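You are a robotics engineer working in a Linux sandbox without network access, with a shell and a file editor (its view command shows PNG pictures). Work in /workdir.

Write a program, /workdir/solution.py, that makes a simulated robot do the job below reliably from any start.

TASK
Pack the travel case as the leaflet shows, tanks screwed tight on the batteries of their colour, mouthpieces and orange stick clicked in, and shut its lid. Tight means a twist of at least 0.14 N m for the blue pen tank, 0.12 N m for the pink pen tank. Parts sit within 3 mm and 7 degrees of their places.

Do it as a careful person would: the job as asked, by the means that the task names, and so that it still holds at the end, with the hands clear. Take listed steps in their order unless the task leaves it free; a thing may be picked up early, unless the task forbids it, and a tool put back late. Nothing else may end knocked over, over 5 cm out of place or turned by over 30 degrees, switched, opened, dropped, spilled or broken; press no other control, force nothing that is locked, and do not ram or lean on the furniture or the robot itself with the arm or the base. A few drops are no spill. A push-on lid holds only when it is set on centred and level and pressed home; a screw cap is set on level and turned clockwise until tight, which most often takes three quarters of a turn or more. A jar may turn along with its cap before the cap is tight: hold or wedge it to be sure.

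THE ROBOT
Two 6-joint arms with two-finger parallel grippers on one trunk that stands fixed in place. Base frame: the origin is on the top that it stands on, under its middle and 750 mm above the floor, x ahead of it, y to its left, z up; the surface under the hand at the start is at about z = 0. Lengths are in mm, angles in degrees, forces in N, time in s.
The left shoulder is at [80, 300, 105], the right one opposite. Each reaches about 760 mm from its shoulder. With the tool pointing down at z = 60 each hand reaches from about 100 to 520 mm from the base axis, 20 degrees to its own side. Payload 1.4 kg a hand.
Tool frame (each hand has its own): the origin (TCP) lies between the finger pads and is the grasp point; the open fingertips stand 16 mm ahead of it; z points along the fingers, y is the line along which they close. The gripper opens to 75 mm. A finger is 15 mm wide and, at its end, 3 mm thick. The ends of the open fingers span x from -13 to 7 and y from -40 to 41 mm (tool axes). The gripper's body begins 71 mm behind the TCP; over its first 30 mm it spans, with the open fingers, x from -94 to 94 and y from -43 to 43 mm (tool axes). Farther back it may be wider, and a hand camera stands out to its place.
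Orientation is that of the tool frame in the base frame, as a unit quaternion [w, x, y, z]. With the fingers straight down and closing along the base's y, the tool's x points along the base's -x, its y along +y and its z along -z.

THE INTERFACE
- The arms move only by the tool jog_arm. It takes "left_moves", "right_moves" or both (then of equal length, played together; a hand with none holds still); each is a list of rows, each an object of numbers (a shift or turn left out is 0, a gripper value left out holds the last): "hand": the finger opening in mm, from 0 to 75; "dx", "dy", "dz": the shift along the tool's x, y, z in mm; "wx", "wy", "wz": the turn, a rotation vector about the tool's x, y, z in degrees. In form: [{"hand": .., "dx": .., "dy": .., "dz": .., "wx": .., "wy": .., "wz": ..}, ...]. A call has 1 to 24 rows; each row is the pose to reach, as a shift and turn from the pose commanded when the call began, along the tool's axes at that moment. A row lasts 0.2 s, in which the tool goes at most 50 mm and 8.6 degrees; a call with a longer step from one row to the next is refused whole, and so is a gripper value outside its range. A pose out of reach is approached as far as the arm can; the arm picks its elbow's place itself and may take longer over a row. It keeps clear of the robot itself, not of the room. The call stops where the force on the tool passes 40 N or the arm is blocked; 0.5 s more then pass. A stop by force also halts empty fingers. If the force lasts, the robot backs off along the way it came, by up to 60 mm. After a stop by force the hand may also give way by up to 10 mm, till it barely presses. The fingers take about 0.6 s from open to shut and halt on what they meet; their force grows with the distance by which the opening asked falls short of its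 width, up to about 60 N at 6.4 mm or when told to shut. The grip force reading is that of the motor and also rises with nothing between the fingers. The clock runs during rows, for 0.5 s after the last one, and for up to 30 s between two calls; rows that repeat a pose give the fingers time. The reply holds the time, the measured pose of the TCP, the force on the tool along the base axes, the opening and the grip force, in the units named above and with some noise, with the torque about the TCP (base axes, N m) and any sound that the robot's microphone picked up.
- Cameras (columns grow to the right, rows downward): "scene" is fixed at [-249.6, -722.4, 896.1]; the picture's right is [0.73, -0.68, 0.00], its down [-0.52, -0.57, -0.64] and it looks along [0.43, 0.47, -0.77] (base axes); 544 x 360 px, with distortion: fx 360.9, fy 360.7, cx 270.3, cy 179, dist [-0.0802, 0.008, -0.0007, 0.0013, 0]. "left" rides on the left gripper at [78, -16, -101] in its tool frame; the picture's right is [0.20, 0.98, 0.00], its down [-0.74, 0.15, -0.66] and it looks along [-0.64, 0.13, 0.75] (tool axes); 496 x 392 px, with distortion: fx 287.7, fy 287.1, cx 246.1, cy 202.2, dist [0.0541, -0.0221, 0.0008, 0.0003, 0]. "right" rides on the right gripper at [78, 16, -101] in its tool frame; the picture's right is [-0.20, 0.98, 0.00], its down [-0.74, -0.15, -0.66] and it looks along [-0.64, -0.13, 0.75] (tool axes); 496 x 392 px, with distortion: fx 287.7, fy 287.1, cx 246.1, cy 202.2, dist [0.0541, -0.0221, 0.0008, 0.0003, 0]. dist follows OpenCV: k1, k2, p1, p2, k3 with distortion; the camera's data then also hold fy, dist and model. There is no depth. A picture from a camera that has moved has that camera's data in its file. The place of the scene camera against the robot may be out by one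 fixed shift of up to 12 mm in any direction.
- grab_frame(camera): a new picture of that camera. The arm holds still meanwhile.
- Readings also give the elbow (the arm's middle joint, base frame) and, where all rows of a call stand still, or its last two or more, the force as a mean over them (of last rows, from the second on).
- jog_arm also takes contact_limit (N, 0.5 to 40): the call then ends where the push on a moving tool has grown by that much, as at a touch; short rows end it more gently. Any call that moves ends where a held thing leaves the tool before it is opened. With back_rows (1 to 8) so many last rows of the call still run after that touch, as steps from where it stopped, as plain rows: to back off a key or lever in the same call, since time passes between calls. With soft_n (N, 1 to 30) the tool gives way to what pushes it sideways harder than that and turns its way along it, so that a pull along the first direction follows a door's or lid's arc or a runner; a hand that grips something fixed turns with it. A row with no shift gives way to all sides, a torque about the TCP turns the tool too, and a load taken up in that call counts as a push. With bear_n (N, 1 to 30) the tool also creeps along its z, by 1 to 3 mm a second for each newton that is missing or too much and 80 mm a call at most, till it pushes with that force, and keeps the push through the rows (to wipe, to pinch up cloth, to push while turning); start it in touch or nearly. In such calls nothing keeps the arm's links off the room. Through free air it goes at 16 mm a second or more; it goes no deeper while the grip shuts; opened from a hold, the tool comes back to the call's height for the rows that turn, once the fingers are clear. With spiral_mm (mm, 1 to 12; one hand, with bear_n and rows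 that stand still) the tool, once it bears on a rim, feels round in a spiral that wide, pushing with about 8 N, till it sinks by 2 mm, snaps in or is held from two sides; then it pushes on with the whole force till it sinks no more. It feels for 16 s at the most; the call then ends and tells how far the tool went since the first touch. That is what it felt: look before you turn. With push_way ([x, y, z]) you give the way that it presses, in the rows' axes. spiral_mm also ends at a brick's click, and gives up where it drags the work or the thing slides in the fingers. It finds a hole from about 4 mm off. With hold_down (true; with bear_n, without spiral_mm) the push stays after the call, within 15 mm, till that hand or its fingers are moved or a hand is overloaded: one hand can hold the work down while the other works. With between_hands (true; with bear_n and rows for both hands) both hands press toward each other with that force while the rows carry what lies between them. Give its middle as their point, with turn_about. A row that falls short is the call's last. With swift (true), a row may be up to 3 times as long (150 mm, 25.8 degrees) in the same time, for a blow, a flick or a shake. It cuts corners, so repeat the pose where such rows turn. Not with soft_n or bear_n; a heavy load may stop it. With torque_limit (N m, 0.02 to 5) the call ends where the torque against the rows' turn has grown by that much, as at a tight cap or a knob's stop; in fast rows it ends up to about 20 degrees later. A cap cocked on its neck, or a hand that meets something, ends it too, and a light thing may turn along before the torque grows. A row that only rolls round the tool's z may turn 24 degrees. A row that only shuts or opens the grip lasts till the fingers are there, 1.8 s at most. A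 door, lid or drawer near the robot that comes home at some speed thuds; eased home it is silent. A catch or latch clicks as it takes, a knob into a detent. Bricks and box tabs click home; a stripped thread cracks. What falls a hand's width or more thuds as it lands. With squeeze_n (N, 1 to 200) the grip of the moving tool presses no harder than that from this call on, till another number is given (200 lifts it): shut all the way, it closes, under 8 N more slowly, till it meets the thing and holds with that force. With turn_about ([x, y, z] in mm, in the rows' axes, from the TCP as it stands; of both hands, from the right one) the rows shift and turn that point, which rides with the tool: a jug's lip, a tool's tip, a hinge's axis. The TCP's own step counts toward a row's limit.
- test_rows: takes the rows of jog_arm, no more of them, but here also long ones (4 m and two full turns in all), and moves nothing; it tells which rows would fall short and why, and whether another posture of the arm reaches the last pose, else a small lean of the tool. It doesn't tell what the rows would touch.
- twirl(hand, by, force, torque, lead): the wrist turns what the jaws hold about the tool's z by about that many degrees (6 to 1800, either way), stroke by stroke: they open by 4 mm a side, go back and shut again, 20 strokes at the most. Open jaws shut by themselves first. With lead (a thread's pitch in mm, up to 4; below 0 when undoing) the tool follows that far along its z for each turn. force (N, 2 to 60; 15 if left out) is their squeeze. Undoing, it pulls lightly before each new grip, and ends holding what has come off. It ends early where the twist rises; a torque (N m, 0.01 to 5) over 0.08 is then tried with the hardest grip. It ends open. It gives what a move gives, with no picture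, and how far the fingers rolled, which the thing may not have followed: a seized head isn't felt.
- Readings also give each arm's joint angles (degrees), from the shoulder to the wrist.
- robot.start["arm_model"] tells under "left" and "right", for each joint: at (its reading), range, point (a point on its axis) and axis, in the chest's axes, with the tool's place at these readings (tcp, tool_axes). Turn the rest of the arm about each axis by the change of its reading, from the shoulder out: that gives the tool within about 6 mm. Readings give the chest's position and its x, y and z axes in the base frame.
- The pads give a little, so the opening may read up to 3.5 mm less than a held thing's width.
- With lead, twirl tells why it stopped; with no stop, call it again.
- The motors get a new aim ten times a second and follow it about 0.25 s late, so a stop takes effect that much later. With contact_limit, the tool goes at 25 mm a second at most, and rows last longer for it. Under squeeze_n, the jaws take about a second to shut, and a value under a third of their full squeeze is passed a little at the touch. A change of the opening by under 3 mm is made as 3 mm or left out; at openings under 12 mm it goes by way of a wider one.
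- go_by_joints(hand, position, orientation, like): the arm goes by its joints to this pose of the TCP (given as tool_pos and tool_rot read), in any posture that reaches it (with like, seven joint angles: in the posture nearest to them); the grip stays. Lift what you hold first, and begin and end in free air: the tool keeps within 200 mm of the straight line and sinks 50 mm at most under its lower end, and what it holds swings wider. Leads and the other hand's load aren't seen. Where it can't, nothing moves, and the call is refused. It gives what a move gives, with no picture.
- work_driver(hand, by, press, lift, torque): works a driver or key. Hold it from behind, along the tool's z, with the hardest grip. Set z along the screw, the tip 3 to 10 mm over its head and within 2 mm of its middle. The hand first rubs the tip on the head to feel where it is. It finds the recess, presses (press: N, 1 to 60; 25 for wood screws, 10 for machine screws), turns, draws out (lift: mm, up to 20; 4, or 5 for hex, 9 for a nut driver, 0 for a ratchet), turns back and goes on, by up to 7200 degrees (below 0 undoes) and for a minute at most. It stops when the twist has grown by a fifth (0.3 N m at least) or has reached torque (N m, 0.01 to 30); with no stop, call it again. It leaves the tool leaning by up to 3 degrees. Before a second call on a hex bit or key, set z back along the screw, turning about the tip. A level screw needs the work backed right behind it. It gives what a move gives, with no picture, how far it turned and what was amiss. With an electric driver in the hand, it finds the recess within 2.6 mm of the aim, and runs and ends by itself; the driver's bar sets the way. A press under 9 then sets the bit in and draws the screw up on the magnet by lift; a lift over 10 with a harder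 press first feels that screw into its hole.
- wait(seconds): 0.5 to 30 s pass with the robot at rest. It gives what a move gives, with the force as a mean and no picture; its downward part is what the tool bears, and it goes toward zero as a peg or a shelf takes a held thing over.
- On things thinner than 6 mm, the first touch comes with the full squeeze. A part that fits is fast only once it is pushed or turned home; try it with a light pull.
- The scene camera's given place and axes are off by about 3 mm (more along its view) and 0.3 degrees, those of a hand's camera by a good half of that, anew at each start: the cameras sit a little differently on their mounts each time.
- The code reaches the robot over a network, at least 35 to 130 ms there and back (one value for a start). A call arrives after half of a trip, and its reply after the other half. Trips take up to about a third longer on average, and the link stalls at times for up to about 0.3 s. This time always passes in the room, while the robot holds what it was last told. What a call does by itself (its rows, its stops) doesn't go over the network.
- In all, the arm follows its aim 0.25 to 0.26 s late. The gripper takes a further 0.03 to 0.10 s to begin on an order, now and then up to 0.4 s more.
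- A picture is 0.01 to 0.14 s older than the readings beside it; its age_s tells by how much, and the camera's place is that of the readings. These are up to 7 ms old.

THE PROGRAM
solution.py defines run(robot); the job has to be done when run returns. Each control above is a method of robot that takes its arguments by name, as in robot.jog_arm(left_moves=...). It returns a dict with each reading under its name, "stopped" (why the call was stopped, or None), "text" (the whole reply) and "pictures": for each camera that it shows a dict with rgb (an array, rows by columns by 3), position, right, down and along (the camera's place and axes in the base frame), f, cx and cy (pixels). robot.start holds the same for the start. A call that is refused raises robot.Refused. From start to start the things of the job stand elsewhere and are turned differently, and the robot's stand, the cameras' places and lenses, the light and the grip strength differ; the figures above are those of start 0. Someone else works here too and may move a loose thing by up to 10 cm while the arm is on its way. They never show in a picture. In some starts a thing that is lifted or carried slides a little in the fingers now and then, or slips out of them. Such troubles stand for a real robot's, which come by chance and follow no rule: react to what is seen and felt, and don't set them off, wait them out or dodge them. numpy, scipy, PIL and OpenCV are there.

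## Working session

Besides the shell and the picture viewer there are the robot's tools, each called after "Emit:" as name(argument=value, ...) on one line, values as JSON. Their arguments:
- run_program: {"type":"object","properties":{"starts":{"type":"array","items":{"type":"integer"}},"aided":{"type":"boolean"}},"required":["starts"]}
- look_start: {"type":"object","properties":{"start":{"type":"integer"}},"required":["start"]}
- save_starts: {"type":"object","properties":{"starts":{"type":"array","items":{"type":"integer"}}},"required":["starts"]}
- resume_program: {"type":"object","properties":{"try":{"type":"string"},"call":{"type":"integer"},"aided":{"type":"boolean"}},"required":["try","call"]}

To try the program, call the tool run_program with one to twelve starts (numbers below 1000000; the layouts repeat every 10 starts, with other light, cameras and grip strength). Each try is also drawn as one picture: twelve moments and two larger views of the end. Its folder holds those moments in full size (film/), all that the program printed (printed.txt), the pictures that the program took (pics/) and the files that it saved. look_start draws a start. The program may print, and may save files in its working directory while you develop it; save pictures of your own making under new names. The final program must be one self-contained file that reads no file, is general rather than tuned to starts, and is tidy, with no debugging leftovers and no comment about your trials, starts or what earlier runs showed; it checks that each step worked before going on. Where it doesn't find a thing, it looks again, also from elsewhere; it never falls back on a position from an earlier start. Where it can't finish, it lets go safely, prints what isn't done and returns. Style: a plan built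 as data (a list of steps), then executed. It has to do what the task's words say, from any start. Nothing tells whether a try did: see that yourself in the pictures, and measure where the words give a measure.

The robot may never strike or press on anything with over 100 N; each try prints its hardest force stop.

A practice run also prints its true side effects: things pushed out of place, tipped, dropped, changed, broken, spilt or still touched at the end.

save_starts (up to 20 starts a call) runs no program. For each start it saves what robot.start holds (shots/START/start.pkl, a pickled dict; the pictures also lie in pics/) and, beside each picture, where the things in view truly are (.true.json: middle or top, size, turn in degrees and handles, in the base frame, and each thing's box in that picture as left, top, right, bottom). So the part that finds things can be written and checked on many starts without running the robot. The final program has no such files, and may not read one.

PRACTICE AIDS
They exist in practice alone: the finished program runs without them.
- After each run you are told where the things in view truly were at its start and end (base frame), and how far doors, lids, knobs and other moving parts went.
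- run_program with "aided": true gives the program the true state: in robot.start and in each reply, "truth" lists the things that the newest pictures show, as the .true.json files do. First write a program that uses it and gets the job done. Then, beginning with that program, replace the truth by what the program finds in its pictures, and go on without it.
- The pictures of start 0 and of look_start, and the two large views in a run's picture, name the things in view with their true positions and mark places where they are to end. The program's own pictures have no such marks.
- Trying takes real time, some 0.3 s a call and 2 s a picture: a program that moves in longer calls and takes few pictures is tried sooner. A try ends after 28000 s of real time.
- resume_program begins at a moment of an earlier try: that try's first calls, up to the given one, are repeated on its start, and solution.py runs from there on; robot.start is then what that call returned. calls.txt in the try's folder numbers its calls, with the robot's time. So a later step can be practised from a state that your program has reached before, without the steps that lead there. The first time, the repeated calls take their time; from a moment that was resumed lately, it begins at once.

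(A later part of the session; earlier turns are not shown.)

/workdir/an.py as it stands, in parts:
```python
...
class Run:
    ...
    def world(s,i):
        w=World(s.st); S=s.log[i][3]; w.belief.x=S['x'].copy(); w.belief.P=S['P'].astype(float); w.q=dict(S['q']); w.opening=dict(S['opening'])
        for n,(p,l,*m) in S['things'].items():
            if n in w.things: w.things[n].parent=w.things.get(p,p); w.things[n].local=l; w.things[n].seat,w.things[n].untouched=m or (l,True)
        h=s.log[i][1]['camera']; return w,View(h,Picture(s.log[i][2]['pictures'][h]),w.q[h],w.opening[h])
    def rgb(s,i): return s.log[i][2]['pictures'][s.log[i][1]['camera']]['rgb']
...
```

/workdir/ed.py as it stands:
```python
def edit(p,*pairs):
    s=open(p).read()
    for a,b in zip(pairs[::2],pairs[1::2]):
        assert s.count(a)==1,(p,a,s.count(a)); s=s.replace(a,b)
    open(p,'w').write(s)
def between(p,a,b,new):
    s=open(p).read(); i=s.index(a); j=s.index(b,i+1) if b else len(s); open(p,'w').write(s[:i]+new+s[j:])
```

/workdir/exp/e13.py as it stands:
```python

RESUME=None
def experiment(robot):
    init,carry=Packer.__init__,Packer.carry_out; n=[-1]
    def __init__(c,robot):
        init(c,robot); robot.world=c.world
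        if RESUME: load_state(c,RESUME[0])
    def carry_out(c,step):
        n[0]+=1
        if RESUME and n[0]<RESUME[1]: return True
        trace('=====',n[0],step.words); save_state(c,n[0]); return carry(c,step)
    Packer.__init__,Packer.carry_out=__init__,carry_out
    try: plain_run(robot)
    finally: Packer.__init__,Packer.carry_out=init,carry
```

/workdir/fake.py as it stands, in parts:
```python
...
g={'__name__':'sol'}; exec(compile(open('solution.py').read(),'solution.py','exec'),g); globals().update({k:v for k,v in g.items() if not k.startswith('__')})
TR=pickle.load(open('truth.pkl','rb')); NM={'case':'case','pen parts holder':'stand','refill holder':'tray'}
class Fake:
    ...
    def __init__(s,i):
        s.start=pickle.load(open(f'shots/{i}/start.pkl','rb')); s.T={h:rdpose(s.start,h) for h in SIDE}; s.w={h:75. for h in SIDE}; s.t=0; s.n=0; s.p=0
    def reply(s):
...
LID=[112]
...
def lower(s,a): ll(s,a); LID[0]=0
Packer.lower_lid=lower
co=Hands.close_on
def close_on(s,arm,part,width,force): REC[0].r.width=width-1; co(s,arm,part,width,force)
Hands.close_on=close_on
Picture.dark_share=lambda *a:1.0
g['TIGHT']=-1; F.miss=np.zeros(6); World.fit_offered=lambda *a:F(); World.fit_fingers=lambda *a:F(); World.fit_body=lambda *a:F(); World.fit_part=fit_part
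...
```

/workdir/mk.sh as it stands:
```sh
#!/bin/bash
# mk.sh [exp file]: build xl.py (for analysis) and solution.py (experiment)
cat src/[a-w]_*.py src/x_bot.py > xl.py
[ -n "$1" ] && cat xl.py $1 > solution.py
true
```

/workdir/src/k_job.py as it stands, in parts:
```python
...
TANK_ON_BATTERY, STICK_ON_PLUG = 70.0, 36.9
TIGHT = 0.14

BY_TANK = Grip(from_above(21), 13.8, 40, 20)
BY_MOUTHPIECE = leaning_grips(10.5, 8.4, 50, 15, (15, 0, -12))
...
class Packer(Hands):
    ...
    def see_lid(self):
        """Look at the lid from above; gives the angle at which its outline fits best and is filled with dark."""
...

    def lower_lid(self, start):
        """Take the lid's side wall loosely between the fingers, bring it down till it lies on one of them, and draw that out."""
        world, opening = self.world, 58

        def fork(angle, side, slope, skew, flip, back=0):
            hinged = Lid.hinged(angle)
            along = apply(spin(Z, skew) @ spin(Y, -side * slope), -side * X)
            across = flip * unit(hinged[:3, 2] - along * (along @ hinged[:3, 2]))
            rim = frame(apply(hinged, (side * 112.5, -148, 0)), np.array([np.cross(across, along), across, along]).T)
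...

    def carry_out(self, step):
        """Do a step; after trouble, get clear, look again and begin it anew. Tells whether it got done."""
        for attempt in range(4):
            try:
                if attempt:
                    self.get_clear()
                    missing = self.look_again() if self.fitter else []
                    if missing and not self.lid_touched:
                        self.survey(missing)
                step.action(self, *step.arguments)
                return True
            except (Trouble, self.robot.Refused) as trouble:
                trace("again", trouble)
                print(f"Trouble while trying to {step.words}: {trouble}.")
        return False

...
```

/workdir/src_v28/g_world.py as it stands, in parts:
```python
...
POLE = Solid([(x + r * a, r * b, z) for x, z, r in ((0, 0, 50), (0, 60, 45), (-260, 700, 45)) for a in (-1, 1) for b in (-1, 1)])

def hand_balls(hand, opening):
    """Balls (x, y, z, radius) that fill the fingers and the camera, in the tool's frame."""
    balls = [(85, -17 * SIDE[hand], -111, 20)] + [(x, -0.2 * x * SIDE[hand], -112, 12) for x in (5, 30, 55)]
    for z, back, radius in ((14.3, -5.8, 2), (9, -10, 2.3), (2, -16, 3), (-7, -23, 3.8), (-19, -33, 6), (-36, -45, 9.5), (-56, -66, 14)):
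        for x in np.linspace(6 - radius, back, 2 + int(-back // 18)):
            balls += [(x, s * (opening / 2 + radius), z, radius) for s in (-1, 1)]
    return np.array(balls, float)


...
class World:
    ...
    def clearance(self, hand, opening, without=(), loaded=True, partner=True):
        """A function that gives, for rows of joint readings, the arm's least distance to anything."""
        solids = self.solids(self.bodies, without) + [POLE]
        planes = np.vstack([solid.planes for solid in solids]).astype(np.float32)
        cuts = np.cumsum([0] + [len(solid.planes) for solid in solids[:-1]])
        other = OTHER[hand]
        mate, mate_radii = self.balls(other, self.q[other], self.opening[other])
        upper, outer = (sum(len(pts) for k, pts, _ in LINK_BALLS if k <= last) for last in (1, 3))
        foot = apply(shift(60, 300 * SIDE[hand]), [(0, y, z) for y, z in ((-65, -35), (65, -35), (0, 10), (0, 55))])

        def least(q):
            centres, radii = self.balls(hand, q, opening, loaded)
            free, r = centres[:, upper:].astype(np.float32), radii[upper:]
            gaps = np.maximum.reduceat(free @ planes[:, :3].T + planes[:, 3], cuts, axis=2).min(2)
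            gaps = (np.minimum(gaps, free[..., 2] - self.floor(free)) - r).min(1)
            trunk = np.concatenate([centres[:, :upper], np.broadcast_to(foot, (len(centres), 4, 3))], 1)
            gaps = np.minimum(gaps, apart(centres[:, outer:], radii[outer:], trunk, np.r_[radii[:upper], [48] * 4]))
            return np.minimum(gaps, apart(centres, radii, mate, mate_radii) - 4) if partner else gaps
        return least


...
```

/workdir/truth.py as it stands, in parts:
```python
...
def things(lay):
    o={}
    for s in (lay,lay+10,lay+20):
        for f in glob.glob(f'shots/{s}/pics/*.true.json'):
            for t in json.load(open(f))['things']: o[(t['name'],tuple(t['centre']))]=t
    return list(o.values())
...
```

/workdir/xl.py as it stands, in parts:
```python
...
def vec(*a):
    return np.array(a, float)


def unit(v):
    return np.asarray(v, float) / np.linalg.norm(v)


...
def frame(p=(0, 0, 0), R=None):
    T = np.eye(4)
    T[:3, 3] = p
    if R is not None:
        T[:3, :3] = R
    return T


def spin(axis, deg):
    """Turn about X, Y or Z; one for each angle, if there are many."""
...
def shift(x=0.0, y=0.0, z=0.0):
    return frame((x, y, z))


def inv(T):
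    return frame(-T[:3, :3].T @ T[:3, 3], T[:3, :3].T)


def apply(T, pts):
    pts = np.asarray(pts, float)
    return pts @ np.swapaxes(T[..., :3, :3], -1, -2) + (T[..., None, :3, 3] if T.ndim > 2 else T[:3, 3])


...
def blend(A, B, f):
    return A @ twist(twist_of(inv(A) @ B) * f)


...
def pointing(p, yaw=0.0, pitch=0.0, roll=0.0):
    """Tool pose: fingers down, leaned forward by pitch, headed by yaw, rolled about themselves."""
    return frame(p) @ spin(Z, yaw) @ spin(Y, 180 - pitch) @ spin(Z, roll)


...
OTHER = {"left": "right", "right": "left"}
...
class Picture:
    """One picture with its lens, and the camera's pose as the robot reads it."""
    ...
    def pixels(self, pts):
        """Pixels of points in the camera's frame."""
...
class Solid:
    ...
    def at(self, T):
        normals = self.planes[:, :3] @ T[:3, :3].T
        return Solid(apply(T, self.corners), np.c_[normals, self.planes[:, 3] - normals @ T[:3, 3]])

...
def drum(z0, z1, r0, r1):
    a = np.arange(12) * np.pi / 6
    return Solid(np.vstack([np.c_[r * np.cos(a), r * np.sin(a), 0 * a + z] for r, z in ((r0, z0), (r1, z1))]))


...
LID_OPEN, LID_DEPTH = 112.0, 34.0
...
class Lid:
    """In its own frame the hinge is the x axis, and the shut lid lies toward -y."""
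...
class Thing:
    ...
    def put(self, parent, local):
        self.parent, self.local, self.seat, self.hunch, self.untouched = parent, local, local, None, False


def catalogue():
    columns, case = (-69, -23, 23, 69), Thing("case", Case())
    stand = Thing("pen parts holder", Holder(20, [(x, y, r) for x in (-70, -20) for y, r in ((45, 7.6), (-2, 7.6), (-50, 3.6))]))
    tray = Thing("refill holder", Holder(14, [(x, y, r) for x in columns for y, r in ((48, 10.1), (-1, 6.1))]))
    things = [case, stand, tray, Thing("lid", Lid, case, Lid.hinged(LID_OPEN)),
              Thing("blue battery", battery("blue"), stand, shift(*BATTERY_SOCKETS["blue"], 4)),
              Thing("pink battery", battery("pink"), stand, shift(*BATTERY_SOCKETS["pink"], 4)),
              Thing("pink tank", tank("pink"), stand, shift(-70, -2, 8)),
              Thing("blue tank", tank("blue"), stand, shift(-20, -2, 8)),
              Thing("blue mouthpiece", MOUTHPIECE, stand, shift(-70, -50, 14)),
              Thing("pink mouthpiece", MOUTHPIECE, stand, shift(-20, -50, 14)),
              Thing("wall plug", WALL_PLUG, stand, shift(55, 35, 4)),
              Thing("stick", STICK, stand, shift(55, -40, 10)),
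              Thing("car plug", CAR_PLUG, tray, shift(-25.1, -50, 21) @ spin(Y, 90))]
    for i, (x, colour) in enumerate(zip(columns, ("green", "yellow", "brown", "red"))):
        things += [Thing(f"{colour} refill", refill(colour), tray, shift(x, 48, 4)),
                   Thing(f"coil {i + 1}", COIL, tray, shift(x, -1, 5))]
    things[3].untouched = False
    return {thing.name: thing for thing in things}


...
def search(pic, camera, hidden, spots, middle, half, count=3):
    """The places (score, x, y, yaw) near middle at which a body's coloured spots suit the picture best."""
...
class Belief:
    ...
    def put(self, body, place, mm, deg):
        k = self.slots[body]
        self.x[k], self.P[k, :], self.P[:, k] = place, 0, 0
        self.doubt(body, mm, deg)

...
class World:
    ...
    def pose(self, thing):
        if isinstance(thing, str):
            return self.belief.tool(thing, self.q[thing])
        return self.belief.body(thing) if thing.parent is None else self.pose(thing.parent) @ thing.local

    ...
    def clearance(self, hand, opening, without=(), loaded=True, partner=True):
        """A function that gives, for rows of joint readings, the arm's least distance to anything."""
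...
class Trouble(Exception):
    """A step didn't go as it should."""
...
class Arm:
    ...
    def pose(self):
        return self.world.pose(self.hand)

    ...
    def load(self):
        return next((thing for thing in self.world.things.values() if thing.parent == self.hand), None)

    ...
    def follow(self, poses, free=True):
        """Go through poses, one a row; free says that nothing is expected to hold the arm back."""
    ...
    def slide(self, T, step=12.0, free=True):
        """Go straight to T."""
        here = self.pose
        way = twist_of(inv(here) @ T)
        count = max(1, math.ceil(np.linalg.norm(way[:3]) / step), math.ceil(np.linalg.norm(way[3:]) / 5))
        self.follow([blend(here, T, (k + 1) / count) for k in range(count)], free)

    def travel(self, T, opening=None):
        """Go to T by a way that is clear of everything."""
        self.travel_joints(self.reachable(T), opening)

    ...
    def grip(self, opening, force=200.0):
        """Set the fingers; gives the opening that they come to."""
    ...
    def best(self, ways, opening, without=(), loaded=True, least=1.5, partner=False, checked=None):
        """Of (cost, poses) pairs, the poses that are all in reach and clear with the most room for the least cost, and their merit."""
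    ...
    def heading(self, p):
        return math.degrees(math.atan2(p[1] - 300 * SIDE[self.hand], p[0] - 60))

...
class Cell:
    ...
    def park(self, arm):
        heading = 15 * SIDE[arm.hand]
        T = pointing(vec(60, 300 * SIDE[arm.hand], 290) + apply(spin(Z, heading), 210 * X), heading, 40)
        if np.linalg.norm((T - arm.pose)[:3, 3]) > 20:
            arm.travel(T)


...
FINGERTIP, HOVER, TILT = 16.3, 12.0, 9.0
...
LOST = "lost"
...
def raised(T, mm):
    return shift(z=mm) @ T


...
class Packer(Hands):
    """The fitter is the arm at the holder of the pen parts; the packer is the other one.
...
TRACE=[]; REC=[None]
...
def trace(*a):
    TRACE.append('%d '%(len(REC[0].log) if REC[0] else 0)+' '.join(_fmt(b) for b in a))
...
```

```bash
cd /workdir && ./mk.sh exp/e13.py && cat > lidopt.py <<'E'
import sys,pickle,itertools,time
from xl import *
def layout(spec):
    TR=pickle.load(open('truth.pkl','rb'))
    if spec[0] not in 'AB': return int(spec),TR[int(spec)%10]
    off,seed=map(int,spec[1:].split('_')); u=np.random.default_rng(seed).uniform
    L={'stand':(u(150,190),u(38,48),u(-102,-78)),'case':(u(195,225),u(-245,-195),u(-98,-82)),'tray':(u(160,225),u(-505,-478),u(-110,-70))}
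    return (0,{k:(x,y+off,a) for k,(x,y,a) in L.items()}) if spec[0]=='A' else (2,{k:(400-x,off-y,a+180) for k,(x,y,a) in L.items()})
NM={'case':'case','pen parts holder':'stand','refill holder':'tray'}
class R: pass
for spec in sys.argv[1:]:
    i,L=layout(spec); r=R(); r.start=pickle.load(open(f'shots/{i}/start.pkl','rb')); c=Packer(r); world=c.world
    for b in world.bodies: world.belief.put(b,L[NM[b.name]],1,1)
    for t in c.things.values():
        if t.parent is not None and t is not c.lid: t.put(LOST,None)
    opening=58; start=108
    def fork(angle, side, slope, skew, flip, station, back=0):
        hinged = Lid.hinged(angle)
        along = apply(spin(Z, skew) @ spin(Y, -side * slope), -side * X)
        across = flip * unit(hinged[:3, 2] - along * (along @ hinged[:3, 2]))
        rim = frame(apply(hinged, (side * 112.5, station, 0)), np.array([np.cross(across, along), across, along]).T)
        overlap = 12 + opening * max(along @ hinged[:3, 2], 0)
        return world.pose(c.case) @ rim @ shift(2, flip * (opening / 2 - 2), overlap - FINGERTIP - back)
    print(spec,[round(a) for a in L['case']])
    for end in (18,75):
      out=[]
      for arm in c.arms.values():
        standing = world.clearance(arm.hand, opening, partner=False)
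        moving = world.clearance(arm.hand, opening, [c.lid], partner=False)
        for way in itertools.product((-1, 1), (20,30, 38, 46, 54,65), (-60,-40, -20, 0, 20, 40,60), (-1, 1),(-148,-120)):
            joints = [arm.joints(fork(start, *way, 50))] + [arm.joints(fork(a, *way)) for a in np.linspace(start, end, 5)]
            room = min(map(joint_room, joints + [arm.joints(fork(6 if end<20 else end, *way, back)) for back in (0, 40)]))
            if room > 4:
                g0=standing(joints[0])[0]; g=moving(np.array(joints))
                out.append((min(g0,g.min()),arm.hand,way,round(room),round(g0),np.round(g)))
      out.sort(key=lambda e:-e[0])
      print(' end',end,len(out)); [print('   ',e) for e in out[:3]]
E
python3 lidopt.py 7 B-300_19 B-300_22 B-100_33 | cut -c1-170
```

```text
7 [201, -70, 86]
 end 18 73
    (np.float64(12.651471126662102), 'right', (-1, 65, 20, 1, -148), 4, 19, array([26., 13., 28., 45., 49., 32.]))
    (np.float64(8.605842590332031), 'left', (1, 30, -40, -1, -120), 6, 9, array([49.,  9., 48., 86., 65., 25.]))
    (np.float64(8.435928344726562), 'left', (1, 54, 0, -1, -148), 28, 20, array([26.,  8., 69., 90., 82., 32.]))
 end 75 66
    (np.float64(8.605842590332031), 'left', (1, 30, -40, -1, -120), 8, 9, array([49.,  9., 14., 33., 54., 74.]))
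    (np.float64(8.435928344726562), 'left', (1, 54, 0, -1, -148), 25, 20, array([26.,  8., 31., 54., 74., 82.]))
    (np.float64(8.286399841308594), 'left', (1, 46, 0, -1, -148), 32, 20, array([39.,  8., 32., 54., 66., 73.]))
B-300_19 [203, -71, 93]
 end 18 66
    (np.float64(-3.9622802734375), 'left', (1, 65, 0, -1, -148), 20, 12, array([12., -4., 57., 99., 82., 32.]))
    (np.float64(-5.145423889160156), 'left', (1, 54, 0, -1, -148), 30, 11, array([11., -5., 58., 90., 82., 32.]))
    (np.float64(-5.768707275390625), 'left', (1, 30, 0, -1, -148), 31, 18, array([18., -6., 29., 65., 83., 34.]))
 end 75 67
    (np.float64(-3.9622802734375), 'left', (1, 65, 0, -1, -148), 17, 12, array([12., -4., 20., 43., 63., 81.]))
    (np.float64(-5.145423889160156), 'left', (1, 54, 0, -1, -148), 28, 11, array([11., -5., 18., 42., 63., 83.]))
    (np.float64(-5.768707275390625), 'left', (1, 30, 0, -1, -148), 31, 18, array([18., -6., 16., 34., 29., 38.]))
B-300_22 [185, -78, 98]
 end 18 64
    (np.float64(-27.673038482666016), 'left', (1, 20, 0, -1, -148), 14, -6, array([ -6., -28.,   5.,  -0.,  57.,  35.]))
    (np.float64(-28.41803741455078), 'left', (1, 65, 0, -1, -148), 20, -13, array([-13., -28.,  34.,  82.,  82.,  32.]))
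    (np.float64(-28.758338928222656), 'left', (1, 20, 0, -1, -120), 8, -5, array([ -5., -29.,   6.,  -5.,  39.,  26.]))
 end 75 70
    (np.float64(-26.23613739013672), 'left', (1, 20, -60, -1, -120), 11, -2, array([  8., -24., -26.,  -8.,  14.,  36.]))
    (np.float64(-27.673038482666016), 'left', (1, 20, 0, -1, -148), 24, -6, array([ -6., -28., -10.,   9.,  -4., -12.]))
    (np.float64(-28.41803741455078), 'left', (1, 65, 0, -1, -148), 18, -13, array([-13., -28.,  -4.,  19.,  39.,  58.]))
B-100_33 [197, 116, 88]
 end 18 67
    (np.float64(-7.2241973876953125), 'right', (-1, 65, 0, 1, -148), 22, 9, array([  9.,  -7.,  54., 102.,  82.,  32.]))
    (np.float64(-9.123664855957031), 'right', (-1, 54, 0, 1, -148), 34, 5, array([ 5., -9., 55., 92., 82., 32.]))
    (np.float64(-9.236988067626953), 'right', (-1, 65, 0, 1, -120), 28, 7, array([ 7., -9., 42., 81., 64., 23.]))
 end 75 72
    (np.float64(-7.2241973876953125), 'right', (-1, 65, 0, 1, -148), 19, 9, array([ 9., -7., 16., 39., 59., 78.]))
    (np.float64(-9.123664855957031), 'right', (-1, 54, 0, 1, -148), 32, 5, array([ 5., -9., 15., 39., 60., 79.]))
    (np.float64(-9.236988067626953), 'right', (-1, 65, 0, 1, -120), 25, 7, array([ 7., -9., 10., 29., 46., 61.]))
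```

```bash
cd /workdir && cat sets.py | head -40; cat an.py | head -60; ls shots/7/pics runs | head -20; ls runs | tail -12
```

```text
# picture sets of the stick and plug steps
from an import *
def steps(r):
    L=[l.split() for l in open(r.d+'/trace.txt') if ' ===== ' in l]
    return {' '.join(l[3:]):[i for i in r.pics if int(l[0])<=i<(int(L[k+1][0]) if k+1<len(L) else 10**6)] for k,l in enumerate(L)}
def runs(*ns):
    for n in ns:
        for d in sorted(glob.glob(f'runs/{n:03d}_*')): yield n,int(d.split('start')[1]),Run(n,int(d.split('start')[1]))
def crop(v,w,p,half,sc,E=(),gamma=.9):
    uv=v.pic.pixels(apply(inv(w.camera(v)),p)).astype(int)
    x0=int(np.clip(uv[0]-half[0],0,496-2*half[0])); y0=int(np.clip(uv[1]-half[1],0,392-2*half[1]))
    return overlay(v,E,sc,(x0,y0,x0+2*half[0],y0+2*half[1]),gamma)
def sheet(ims,cols,path='/tmp/a.png'):
    ims=ims+[0*ims[0]]*(-len(ims)%cols)
    cv2.imwrite(path,np.vstack([np.hstack(ims[k:k+cols]) for k in range(0,len(ims),cols)])[...,::-1])
def cached(*tags):
    st,L=pickle.load(open('/tmp/set.pkl','rb'))
    for tag,n,s,i,S,h,pic,tr in L:
        if tag in tags:
            r=Run.__new__(Run); r.st=st; r.log={i:['',{'camera':h},{'pictures':{h:pic}},S]}; w,v=r.world(i); yield tag,n,s,i,w,v,tr
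def residuals(w,v,thing,reach=4):
    "mean residual in mm (+ = picture's edge lies outside the model's) for each straight edge"
    pose=inv(w.camera(v))@w.pose(thing); E=w.outline(v,[(thing,np.eye(4))])(pose); out={}
    if not len(E): return out
    C=moved(pose,E); t,n,wt=find_edges(v.pic,C,reach); d=np.sum((t-v.pic.pixels(C[:,:3]))*n,1)*C[:,2]/v.pic.f[0]
    for e,dd,ww in zip(E,d,wt):
        k=int(np.abs(e[3:6]).argmax()); key='xyz'[k]+':'+','.join('%+.0f'%(abs(e[j]) if j==1 and k==1 else e[j]) for j in range(3) if j!=k)
        if ww>0: out.setdefault(key,[]).append(dd)
    return {k:np.median(x) for k,x in out.items() if len(x)>=2}
from ld import *
class Run:
    def __init__(s,n,start=None):
        s.d=glob.glob(f'runs/{int(n):03d}_*'+('' if start is None else f'start{start}'))[0]; s.st,s.log=pickle.load(open(s.d+'/log.pkl','rb'))
        s.pics=[i for i,e in enumerate(s.log) if e[0]=='grab_frame' and e[1]['camera']!='scene']
    def world(s,i):
        w=World(s.st); S=s.log[i][3]; w.belief.x=S['x'].copy(); w.belief.P=S['P'].astype(float); w.q=dict(S['q']); w.opening=dict(S['opening'])
        for n,(p,l,*m) in S['things'].items():
            if n in w.things: w.things[n].parent=w.things.get(p,p); w.things[n].local=l; w.things[n].seat,w.things[n].untouched=m or (l,True)
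        h=s.log[i][1]['camera']; return w,View(h,Picture(s.log[i][2]['pictures'][h]),w.q[h],w.opening[h])
    def rgb(s,i): return s.log[i][2]['pictures'][s.log[i][1]['camera']]['rgb']
def overlay(view,fits,sc=2,crop=None,gamma=.75):
    "fits: list of camera-frame edge arrays; green = matched, red = not"
    im=cv2.resize((255*(view.pic.rgb/255)**gamma).astype(np.uint8),None,fx=sc,fy=sc,interpolation=cv2.INTER_CUBIC)
    for E in fits:
        if not len(E): continue
        uv=view.pic.pixels(E[:,:3]); t,n,w=find_edges(view.pic,E,2); ok=(w>0)&(np.abs(np.sum((t-uv)*n,1))<.8)
        for p,o in zip(uv,ok):
            x,y=np.rint((p+.5)*sc-.5).astype(int); im[max(y,0):y+1+(sc>2),max(x,0):x+1+(sc>2)]=(0,255,0) if o else (255,0,0)
    if crop: im=im[crop[1]*sc:crop[3]*sc,crop[0]*sc:crop[2]*sc]
    return im
def edges_of(w,view,thing,pose=None):
    pose=inv(w.camera(view))@w.pose(thing) if pose is None else pose
    return moved(pose,w.outline(view,w.family(thing))(pose))
runs:
002_start1
003_start1
004_start1
005_start1
006_start1
007_start1
008_start1
009_start1
011_start0
011_start2
011_start7
012_start0
013_start0
014_start0
015_start0
016_start0
017_start0
018_start0
019_start0
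027_start39
028_start40
028_start41
028_start42
028_start43
028_start44
028_start45
028_start46
028_start47
028_start48
028_start49
029_start1
```

```bash
cd /workdir && cat > t.py <<'E'
from an import *
ims=[]
for s in (7,2,0):
    st=pickle.load(open(f'shots/{s}/start.pkl','rb')); pic=Picture(st['pictures']['scene'])
    im=cv2.resize(pic.rgb.astype(np.uint8),None,fx=2,fy=2,interpolation=cv2.INTER_CUBIC)
    for z in (0,60,160,260,400,700):
        x=0 if z<=60 else -260*(z-60)/640
        P=np.array([(x+45*a,45*b,z) for a,b in((1,1),(1,-1),(-1,-1),(-1,1))],float)
        C=apply(inv(pic.pose),P)
        if C[:,2].min()>50: cv2.polylines(im,[np.rint(pic.pixels(C)*2).astype(np.int32)],True,(0,255,0),1)
    print(s,pic.pose[:3,3]); ims.append(im)
cv2.imwrite('/tmp/a.png',np.vstack(ims[:2])[...,::-1])
E
python3 t.py
```

```text
7 [ 600.5 -698.1  835.7]
2 [474.1 549.7 906.3]
0 [-249.6 -722.4  896.1]
```

View /tmp/a.png

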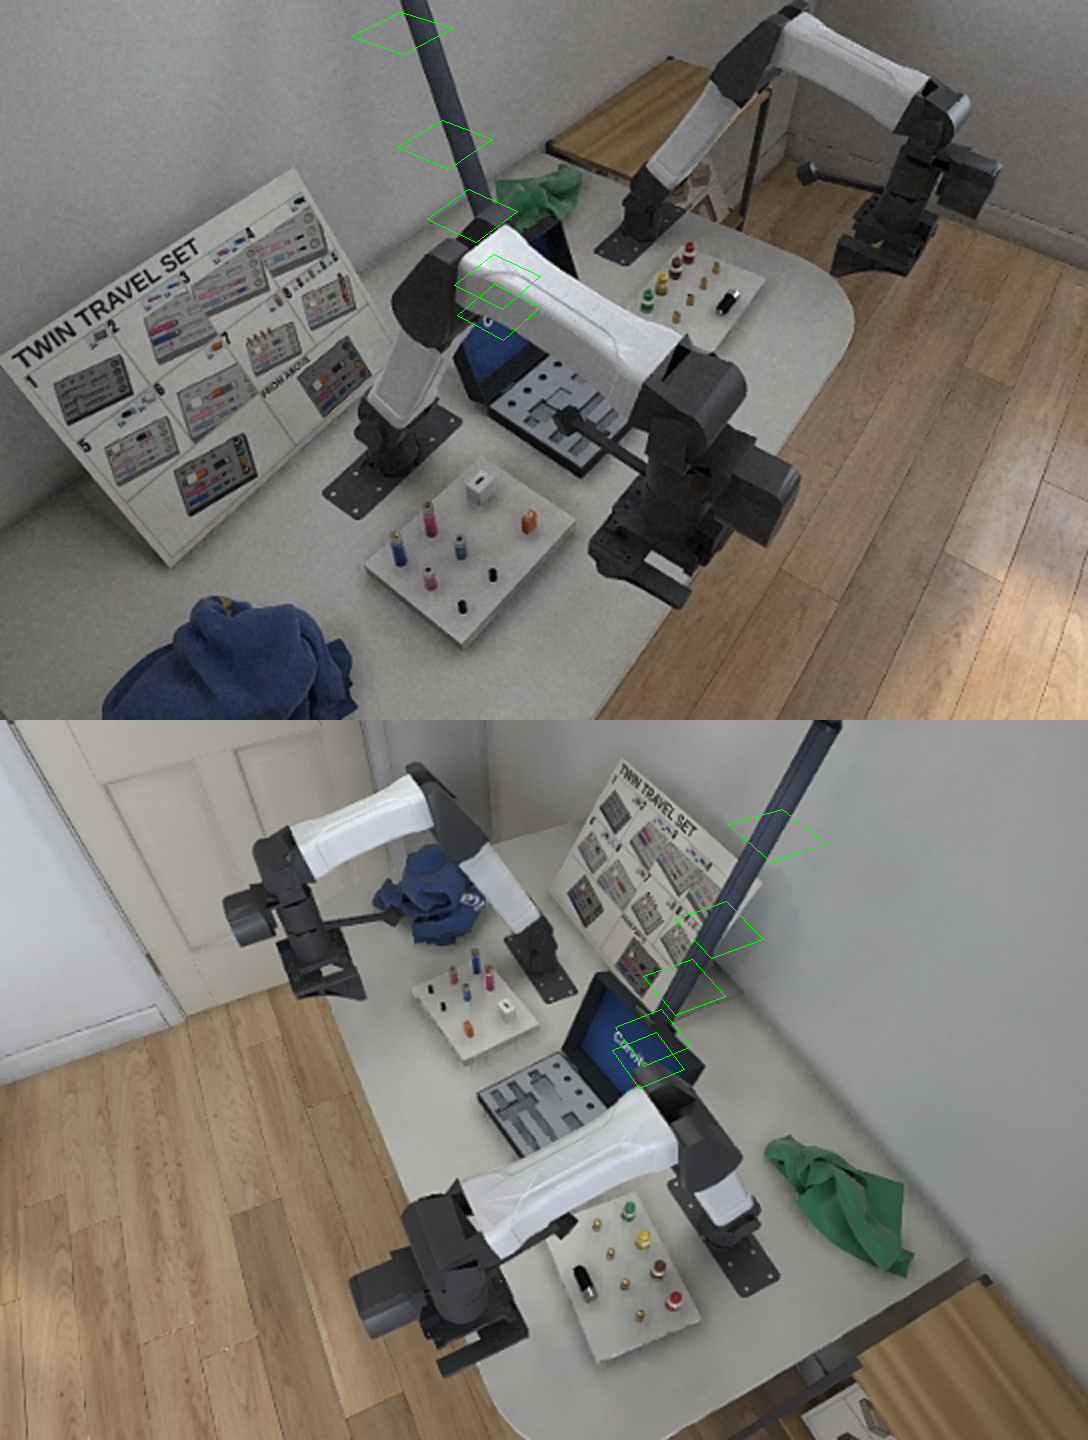

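```bash
cd /workdir && cat > t.py <<'E'
from an import *
ims=[]
for s in (0,1,3,4,5,6,8,9,2,7):
    st=pickle.load(open(f'shots/{s}/start.pkl','rb')); pic=Picture(st['pictures']['scene'])
    im=cv2.resize(pic.rgb.astype(np.uint8),None,fx=2,fy=2,interpolation=cv2.INTER_CUBIC)
    for z in (0,60,160,260,400):
        x=0 if z<=60 else -260*(z-60)/640
        C=apply(inv(pic.pose),vec(x,0,z))
        if C[2]>50: cv2.circle(im,np.rint(pic.pixels(C)*2+.5).astype(int).tolist(),2,(0,255,0),-1)
    u,v=np.rint(pic.pixels(apply(inv(pic.pose),vec(-30,0,150)))*2).astype(int)
    im=np.pad(im,((200,200),(200,200),(0,0)))[v+200-170:v+200+170,u+200-130:u+200+130]
    print(s,pic.pose[:3,3]); ims.append(im)
cv2.imwrite('/tmp/a.png',np.vstack([np.hstack(ims[:5]),np.hstack(ims[5:])])[...,::-1])
E
python3 t.py
```

```text
0 [-249.6 -722.4  896.1]
1 [-394.7  237.2  870.6]
3 [-405.8 -737.1  628.2]
4 [-89.8 390.7 946.1]
5 [-114.1  419.8  863.4]
6 [-448.5 -959.6  953.4]
8 [-229.  -704.9  846.6]
9 [-534.9 -692.6 1143.6]
2 [474.1 549.7 906.3]
7 [ 600.5 -698.1  835.7]
```

View /tmp/a.png

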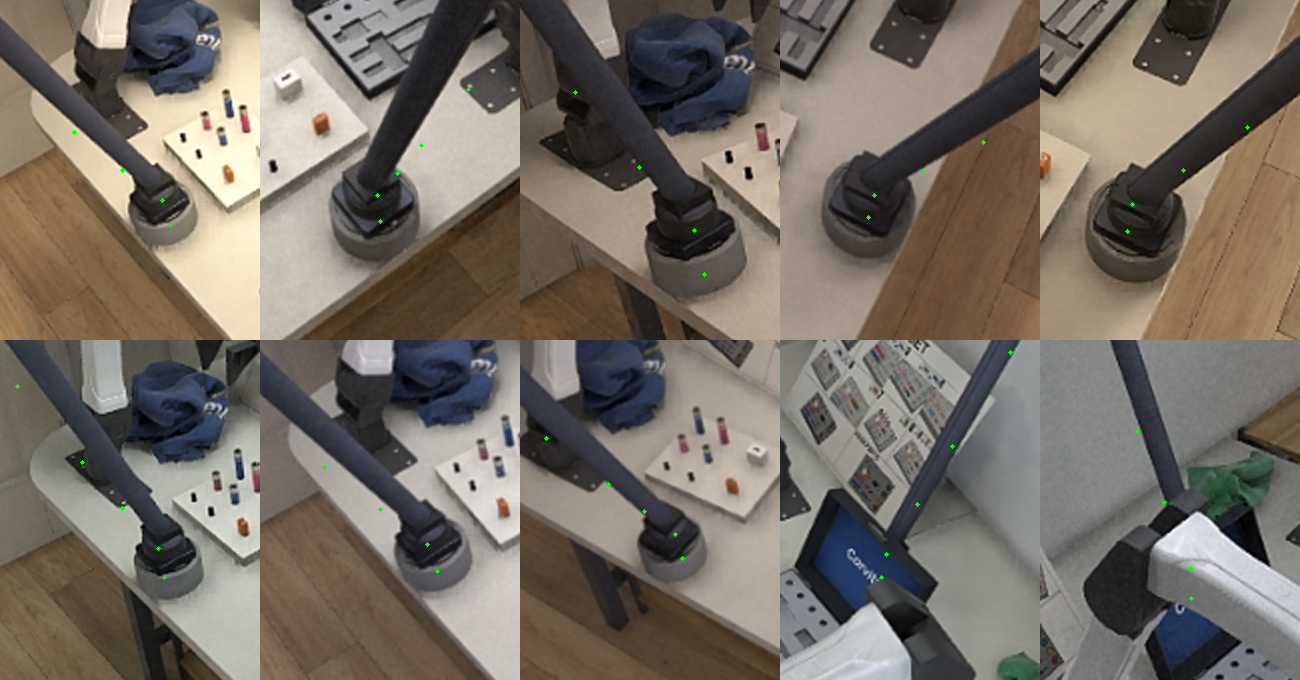

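```bash
cd /workdir && cat > t.py <<'E'
from an import *
from scipy.optimize import least_squares
pk={0:[(150,175),(0,38)],1:[(115,175),(205,0)],3:[(158,187),(10,0)],4:[(100,168),(260,70)],5:[(102,185),(260,55)],6:[(155,185),(20,0)],8:[(155,180),(0,35)],9:[(140,178),(0,38)],2:[(118,200),(225,0)],7:[(132,160),(87,0)]}
for s,pts in pk.items():
    st=pickle.load(open(f'shots/{s}/start.pkl','rb')); pic=Picture(st['pictures']['scene'])
    u,v=np.rint(pic.pixels(apply(inv(pic.pose),vec(-30,0,150)))*2).astype(int)
    out=[]
    for a,b in pts:
        uv=vec(a+u-130,b+v-170)/2
        r=least_squares(lambda p:pic.pixels(apply(inv(pic.pose),vec(p[0],0,p[1])))-uv,[0,150]); out.append(r.x)
    d=out[1]-out[0]; print(s,np.round(out).tolist(),'slope %.2f'%(d[0]/d[1]),'x at 160: %.0f'%(out[0][0]+d[0]/d[1]*(160-out[0][1])),'mm/px',round(apply(inv(pic.pose),vec(0,0,150))[2]/720,2))
print(st.keys())
E
python3 t.py
```

```text
0 [[-4.0, 120.0], [-116.0, 426.0]] slope -0.36 x at 160: -19 mm/px 1.42
1 [[-0.0, 102.0], [-131.0, 486.0]] slope -0.34 x at 160: -20 mm/px 1.16
3 [[-5.0, 117.0], [-96.0, 353.0]] slope -0.39 x at 160: -22 mm/px 1.25
4 [[-1.0, 124.0], [-99.0, 390.0]] slope -0.37 x at 160: -14 mm/px 1.2
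5 [[-7.0, 103.0], [-100.0, 365.0]] slope -0.35 x at 160: -27 mm/px 1.14
6 [[4.0, 102.0], [-119.0, 454.0]] slope -0.35 x at 160: -17 mm/px 1.79
8 [[-4.0, 111.0], [-102.0, 399.0]] slope -0.34 x at 160: -21 mm/px 1.34
9 [[-18.0, 118.0], [-139.0, 493.0]] slope -0.32 x at 160: -31 mm/px 1.78
2 [[-20.0, 84.0], [-124.0, 420.0]] slope -0.31 x at 160: -44 mm/px 1.42
7 [[-25.0, 169.0], [-84.0, 386.0]] slope -0.27 x at 160: -23 mm/px 1.57
dict_keys(['stopped', 'text', 'clock', 'left_tool_pos', 'left_tool_rot', 'left_force', 'left_wrist_torque', 'left_gripper_width', 'left_finger_force', 'left_joint angles', 'left_elbow', 'right_tool_pos', 'right_tool_rot', 'right_force', 'right_wrist_torque', 'right_gripper_width', 'right_finger_force', 'right_joint angles', 'right_elbow', 'chest position', 'chest axes', 'pictures', 'arm_model'])
```

```bash
cd /workdir && sed -n 1,75p src/c_shapes.py; cat ed.py
```

```text
# ---------------------------------------------------------------- shapes

class Solid:
    """A convex body, kept as its corners and its bounding planes."""

    def __init__(self, corners, planes=None):
        self.corners = np.asarray(corners, float)
        if planes is None:
            planes = np.unique(ConvexHull(self.corners).equations.round(5), axis=0)
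        self.planes = planes

    def at(self, T):
        normals = self.planes[:, :3] @ T[:3, :3].T
        return Solid(apply(T, self.corners), np.c_[normals, self.planes[:, 3] - normals @ T[:3, 3]])

    def gap(self, pts):
        """A lower bound of the distance to each point; below zero inside."""
        return (pts @ self.planes[:, :3].T + self.planes[:, 3]).max(-1)

    def hides(self, pts, eye, grow):
        near = pts @ self.planes[:, :3].T + self.planes[:, 3] - grow
        far = self.planes[:, :3] @ eye + self.planes[:, 3] - grow
        cut = near / np.where(np.abs(near - far) < 1e-9, 1e-9, near - far)
        enter = np.where(near > 0, cut, 0).max(1)
        leave = np.where(far > 0, cut, 1).min(1)
        return (enter < leave) & ~((near > 0) & (far > 0)).any(1)


def box(x, y, z):
    return Solid([(a, b, c) for a in x for b in y for c in z])


def drum(z0, z1, r0, r1):
    a = np.arange(12) * np.pi / 6
    return Solid(np.vstack([np.c_[r * np.cos(a), r * np.sin(a), 0 * a + z] for r, z in ((r0, z0), (r1, z1))]))


def unhidden(E, eye, solids, grow):
    for solid in solids:
        E = E[~solid.hides(E[:, :3], eye, grow)]
    return E


NO_EDGES = np.zeros((0, 13))
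ANY, LIGHTER = vec(0, 0, 0), vec(1, 1, 1)


class Round:
    """A turned part along its z: sections (z0, z1, r0, r1, change at its outline), lines round it, and a bore on top."""

    def __init__(self, sections, spots, lines=(), bore=None):
        self.sections, self.spots, self.lines, self.bore = sections, spots, lines, bore
        self.length, self.thickness = sections[-1][1], 2 * max(s[2] for s in sections)
        self.solids = [drum(*s[:4]) for s in sections]
        profile = [(0, 0, None)]
        for z0, z1, r0, r1, change in sections:
            profile += [(r0, z0, change)] * (abs(r0 - profile[-1][0]) > 0.5) + [(r1, z1, change)]
        profile.append((0, self.length, None))
        normals = [unit((b[1] - a[1], a[0] - b[0])) for a, b in zip(profile, profile[1:])]
        self.corners = [(r, z, change, m, n) for (r, z, change), m, n in zip(profile[1:], normals, normals[1:])
                        if change is not None and m[0] * n[1] - m[1] * n[0] > 0.05]

    def outline(self, eye):
        far, way = max(math.hypot(eye[0], eye[1]), 1e-6), math.atan2(eye[1], eye[0])
        found, step = [NO_EDGES], 1.2 * np.linalg.norm(eye) / far

        def ring(r, z):
            E = round_edge(z * Z, r, ANY, round(12 + 3.5 * r))
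            return E, np.c_[E[:, 6:9] @ eye - r, np.full(len(E), eye[2] - z)]

        for z0, z1, r0, r1, change in self.sections:
            tangent = (r0 + (r1 - r0) / (z1 - z0) * (eye[2] - z0)) / far
            if change is not None and abs(tangent) < 0.95 and z1 - z0 > 1.5 * step:
def edit(p,*pairs):
    s=open(p).read()
    for a,b in zip(pairs[::2],pairs[1::2]):
        assert s.count(a)==1,(p,a,s.count(a)); s=s.replace(a,b)
    open(p,'w').write(s)
def between(p,a,b,new):
    s=open(p).read(); i=s.index(a); j=s.index(b,i+1) if b else len(s); open(p,'w').write(s[:i]+new+s[j:])
```

```bash
cd /workdir && python3 - <<'E'
from ed import *
between('src/g_world.py','POLE = ','\n\n\ndef hand_balls','TRUNK = [drum(0, 65, 60, 60), drum(65, 115, 42, 42), drum(0, 700, 24, 28).at(shift(z=105) @ spin(Y, -19.3))]')
edit('src/g_world.py','+ [POLE]','+ TRUNK')
E
grep -n POLE src/*.py; ./mk.sh exp/e13.py; sed -i 's/for end in (18,75)/for end in (18,)/; s/out\[:3\]/out[:2]/' lidopt.py; python3 lidopt.py 2 7 B-300_{19,20,21,22,23,24} B-100_{33,35} | sed 's/np.float64//' | cut -c1-170
```

```text
2 [195, 41, 97]
 end 18 83
    ((20.80335311623186), 'right', (-1, 46, -20, 1, -148), 23, 21, array([30., 21., 38., 56., 82., 32.]))
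    ((19.965560913085938), 'left', (1, 65, 0, -1, -148), 8, 20, array([58., 38., 37., 36., 33., 32.]))
7 [201, -70, 86]
 end 18 73
    ((17.114253997802734), 'left', (1, 54, -20, -1, -148), 25, 19, array([57., 17., 49., 94., 82., 32.]))
    ((16.61932373046875), 'left', (1, 54, 0, -1, -148), 28, 20, array([54., 17., 48., 85., 82., 32.]))
B-300_19 [203, -71, 93]
 end 18 66
    ((6.939334869384766), 'left', (1, 30, 0, -1, -148), 31, 18, array([18.,  7., 29., 65., 83., 34.]))
    ((6.928287506103516), 'left', (1, 30, -40, -1, -148), 12, 11, array([41.,  7., 51., 84., 84., 20.]))
B-300_20 [189, -75, 83]
 end 18 73
    ((19.13574981689453), 'right', (-1, 65, 20, 1, -148), 6, 19, array([41., 27., 21., 32., 34., 26.]))
    ((18.603675842285156), 'left', (1, 54, -20, -1, -148), 24, 19, array([57., 19., 46., 92., 82., 32.]))
B-300_21 [202, -87, 98]
 end 18 63
    ((-9.123058319091797), 'left', (1, 20, 0, -1, -120), 12, 9, array([ 9., -9., -2., 14., 66., 26.]))
    ((-9.595287322998047), 'left', (1, 20, 0, -1, -148), 18, 15, array([ 15., -10.,  -2.,  19.,  84.,  35.]))
B-300_22 [185, -78, 98]
 end 18 64
    ((-9.094261932373048), 'left', (1, 20, -40, -1, -148), 16, -1, array([-1., -9., 26., 58., 82., 12.]))
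    ((-9.43310546875), 'left', (1, 20, -40, -1, -120), 18, 2, array([ 2., -9., 15., 41., 64., 27.]))
B-300_23 [202, -88, 96]
 end 18 65
    ((-4.6593170166015625), 'left', (1, 20, 0, -1, -148), 21, 8, array([ 8., -5., -4., 21., 84., 35.]))
    ((-6.011985778808594), 'left', (1, 30, 0, -1, -148), 29, 20, array([20., -6., 46., 72., 83., 34.]))
B-300_24 [190, -83, 91]
 end 18 63
    ((0.681488037109375), 'left', (1, 30, -40, -1, -148), 13, 11, array([41.,  1., 45., 73., 84., 34.]))
    ((-0.6778297424316406), 'left', (1, 38, -40, -1, -148), 18, 12, array([38., -1., 46., 75., 83., 33.]))
B-100_33 [197, 116, 88]
 end 18 67
    ((-7.695468902587891), 'right', (-1, 30, 20, 1, -148), 30, 16, array([16., -8., 47., 78., 83., 34.]))
    ((-8.285446929931641), 'right', (-1, 38, 20, 1, -148), 38, 14, array([14., -8., 47., 78., 83., 33.]))
B-100_35 [177, 140, 82]
 end 18 67
    ((7.395931243896484), 'right', (-1, 65, 60, 1, -148), 10, 11, array([11.,  7., 38., 53., 80., 32.]))
    ((3.133868408203125), 'right', (-1, 65, 60, 1, -120), 17, 3, array([10.,  6., 20., 42., 60., 24.]))
```

```bash
cd /workdir && python3 - <<'E'
from ed import *
between('src/k_job.py','    def lower_lid(self, start):','    def carry_out','''    def fork(self, angle, side, slope, skew, flip, back=0):
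        """The pose of a hand that has the lid's side wall loosely between its fingers, the rim close to one of them."""
        hinged = Lid.hinged(angle)
        along = apply(spin(Z, skew) @ spin(Y, -side * slope), -side * X)
        across = flip * unit(hinged[:3, 2] - along * (along @ hinged[:3, 2]))
        rim = frame(apply(hinged, (side * 112.5, -148, 0)), np.array([np.cross(across, along), across, along]).T)
        overlap = 12 + FORK_OPENING * max(along @ hinged[:3, 2], 0)
        return self.world.pose(self.case) @ rim @ shift(2, flip * (FORK_OPENING / 2 - 2), overlap - FINGERTIP - back)

    def way_to_fork(self, start):
        """How much room there is to take the lid at an angle, and with which arm and in which way."""
        ranked = []
        for arm in self.arms.values():
            standing = self.world.clearance(arm.hand, FORK_OPENING, partner=False)
            moving = self.world.clearance(arm.hand, FORK_OPENING, [self.lid], partner=False)
            for way in itertools.product((-1, 1), (30, 38, 46, 54), (-40, -20, 0, 20, 40), (-1, 1)):
                joints = [arm.joints(self.fork(start, *way, 50))] + [arm.joints(self.fork(a, *way)) for a in np.linspace(start, 18, 5)]
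                room = min(map(joint_room, joints + [arm.joints(self.fork(6, *way, back)) for back in (0, 40)]))
                if room > 4:
                    gap = min(standing(joints[0])[0], moving(np.array(joints)).min())
                    ranked.append((min(room, 12) + min(gap, 20) - way[1] / 5 - abs(way[2]) / 5, gap, arm, way))
        return max(ranked, key=lambda entry: entry[0], default=(0, 0, None, None))[1:]

    def tip_lid(self, start):
        """Push the lid just past upright with the shut fingertips, from behind; its hinge holds it there."""
        def behind(arm, angle, station, pitch, roll):
            p = apply(self.world.pose(self.case) @ Lid.hinged(angle), (station, -143, LID_DEPTH + 14))
            return pointing(p, arm.heading(p), pitch, roll) @ shift(z=-FINGERTIP)

        found = []
        for arm in self.arms.values():
            ways = [[behind(arm, a, *way) for a in np.linspace(start, 78, 10)]
                    for way in itertools.product(range(-90, 91, 30), (-15, 0, 15, 30), range(-90, 91, 30))]
            found.append((*arm.best([(0, [raised(way[0], 40)] + way) for way in ways], 0, least=4, checked=2), arm))
        poses, merit, arm = max(found, key=lambda entry: entry[1])
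        trace("tip", arm.hand, merit)
        if poses is None:
            raise Trouble("no room to get behind the lid")
        self.park(self.arms[OTHER[arm.hand]])
        arm.grip(0)
        arm.travel(poses[0])
        self.lid_touched = True
        arm.slide(poses[1], 6)
        arm.follow(poses[2:], free=False)
        self.lid.local = Lid.hinged(78)
        arm.slide(blend(poses[-1], poses[-5], 1) @ shift(z=-40), 6)
        self.park(arm)

    def lower_lid(self, start):
        """Bring the lid down in the fork of a hand till it lies on one finger, and draw that out."""
        gap, arm, way = self.way_to_fork(start)
        trace("lid", gap, arm and arm.hand, way)
        if gap < 5:
            raise Trouble("no room to take the lid")
        self.park(self.arms[OTHER[arm.hand]])
        arm.travel(self.fork(start, *way, 50), FORK_OPENING)
        self.lid_touched = True
        arm.slide(self.fork(start, *way), 6)
        arm.follow([self.fork(a, *way) for a in np.r_[np.arange(start, 20, -2.5), np.arange(20, 5.9, -1)]], free=False)
        self.lid.local = Lid.hinged(0)
        out = frame(14 * way[0] * self.world.pose(self.case)[:3, 0]) @ arm.pose
        for _ in range(2):
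            arm.slide(out, 1, free=False)
        arm.slide(arm.pose @ shift(z=-40))
        self.park(arm)

    def shut_lid(self):
        angle = self.see_lid() if self.lid_touched else LID_OPEN
        if angle > 100 and self.way_to_fork(angle - 4)[0] < 10:
            self.tip_lid(angle)
            angle = self.see_lid()
        if angle > 20:
            self.lower_lid(angle - 4)
            angle = self.see_lid()
        if angle > 2.5:
            raise Trouble(f"the lid stands {angle:.0f} degrees open")

''')
edit('src/k_job.py','TIGHT = 0.14\n','TIGHT = 0.14\nFORK_OPENING = 58\n','blend(poses[-1], poses[-5], 1) @ shift(z=-40)','poses[-4] @ shift(z=-40)')
edit('fake.py',"Packer.lower_lid=lower\n","Packer.lower_lid=lower\ntl=Packer.tip_lid\ndef tip(s,a): tl(s,a); LID[0]=80\nPacker.tip_lid=tip\n","[l.split(' lid ')[1] for l in TRACE if re.search(r'^\\d+ lid \\d',l)]","[l.split(None,1)[1] for l in TRACE if re.search(r'^\\d+ (lid -?\\d|tip)',l)]")
E
./mk.sh exp/e13.py; ./dry.sh " again" 2 7 B-300_{19,20,21,22,23,24} B-100_{33,35}
```

```text
The case is packed and shut.;2 cpu 28 [] ['lid 18.99 right [-1 46 0 1]'];
The case is packed and shut.;7 cpu 31 [] ['lid 12.22 left [1 46 0 -1]'];
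[233, -347, 85] [203, -71, 93] [189, 190, 82];FAIL no room to get behind the lid;B-300_19 cpu 32 ['coil 2 12'] ['tip left -inf'];
[239, -343, 81] [189, -75, 83] [234, 178, 98];The case is packed and shut.;B-300_20 cpu 28 [] ['lid 12.22 left [1 46 0 -1]'];
[219, -344, 95] [202, -87, 98] [212, 202, 108];FAIL no room to get behind the lid;B-300_21 cpu 31 ['coil 2 12', 'red refill -12'] ['tip left -inf'];
[235, -340, 80] [185, -78, 98] [185, 182, 72];FAIL no room to get behind the lid;B-300_22 cpu 31 ['coil 1 12', 'coil 2 12'] ['tip left -inf'];
[222, -344, 81] [202, -88, 96] [227, 199, 99];FAIL no room to get behind the lid;B-300_23 cpu 33 ['coil 2 12'] ['tip left -inf'];
[237, -342, 92] [190, -83, 91] [183, 203, 100];FAIL no room to get behind the lid;B-300_24 cpu 33 ['coil 2 12', 'red refill -22'] ['tip left -inf'];
[232, -144, 100] [197, 116, 88] [191, 390, 78];FAIL no room to get behind the lid;B-100_33 cpu 29 ['green refill -12'] ['tip left -inf'];
[236, -143, 100] [177, 140, 82] [211, 380, 102];FAIL no room to get behind the lid;B-100_35 cpu 30 ['brown refill -12'] ['tip left -inf'];
```

```bash
cd /workdir && sed -n 85,91p src/a_kin.py; python3 - <<'E'
s=open('lidopt.py').read(); s=s[:s.index('    opening=58')]+'''
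    def behind(arm, angle, station, pitch, roll):
        p = apply(c.world.pose(c.case) @ Lid.hinged(angle), (station, -143, LID_DEPTH + 14))
        return pointing(p, arm.heading(p), pitch, roll) @ shift(z=-FINGERTIP)
    out=[]; print(spec)
    for arm in c.arms.values():
        cl=world.clearance(arm.hand,0,partner=False)
        for way in itertools.product(range(-90, 91, 30), (-15, 0, 15, 30,45), range(-90, 91, 30)):
            P=[behind(arm,a,*way) for a in np.linspace(112,78,10)]; P=[raised(P[0],40)]+P
            J=np.array([arm.joints(T) for T in P]); room=min(map(joint_room,J))
            if room>2: out.append((cl(J[:2]).min(),arm.hand,way,round(room),np.round(cl(J[:2]))))
    out.sort(key=lambda e:-e[0]); print(len(out)); [print('  ',e[1:]) for e in out[:4]]
'''
open('lidopt2.py','w').write(s)
E
python3 lidopt2.py 7 B-300_21 B-300_22 B-100_33
```

```text
def pointing(p, yaw=0.0, pitch=0.0, roll=0.0):
    """Tool pose: fingers down, leaned forward by pitch, headed by yaw, rolled about themselves."""
    return frame(p) @ spin(Z, yaw) @ spin(Y, 180 - pitch) @ spin(Z, roll)


# ---------------------------------------------------------------- arm model

7Traceback (most recent call last):
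  File "/workdir/lidopt2.py", line 25, in <module>
    J=np.array([arm.joints(T) for T in P]); room=min(map(joint_room,J))
ValueError: setting an array element with a sequence. The requested array has an inhomogeneous shape after 1 dimensions. The detected shape was (11,) + inhomogeneous part.
```

```bash
cd /workdir && sed -i 's/J=np.array(\[arm.joints(T) for T in P\])/J=[arm.joints(T) for T in P]/; s/cl(J\[:2\])/cl(np.array(J[:2]))/g' lidopt2.py; python3 lidopt2.py 7 B-300_21 B-300_22 B-100_33
```

```text
7
284
   ('left', (-90, 30, 90), 34, array([16., -0.]))
   ('left', (90, 30, 90), 28, array([16., -0.]))
   ('left', (-90, 15, 90), 6, array([17., -1.]))
   ('left', (-60, 15, 90), 10, array([16., -1.]))
B-300_21
248
   ('right', (90, 30, -90), 29, array([12., -0.]))
   ('right', (60, 30, -90), 26, array([16., -0.]))
   ('right', (30, 30, -90), 22, array([16., -0.]))
   ('right', (0, 30, -90), 17, array([16., -0.]))
B-300_22
256
   ('right', (60, 30, -90), 27, array([16., -1.]))
   ('right', (30, 15, -90), 10, array([17., -1.]))
   ('right', (30, 30, -90), 23, array([16., -1.]))
   ('right', (0, 15, -90), 7, array([17., -1.]))
B-100_33
237
   ('right', (90, 30, -90), 28, array([16., -1.]))
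   ('right', (60, 30, -90), 31, array([16., -1.]))
   ('right', (30, 15, -90), 5, array([17., -1.]))
   ('left', (-90, 30, 90), 28, array([16., -1.]))
```

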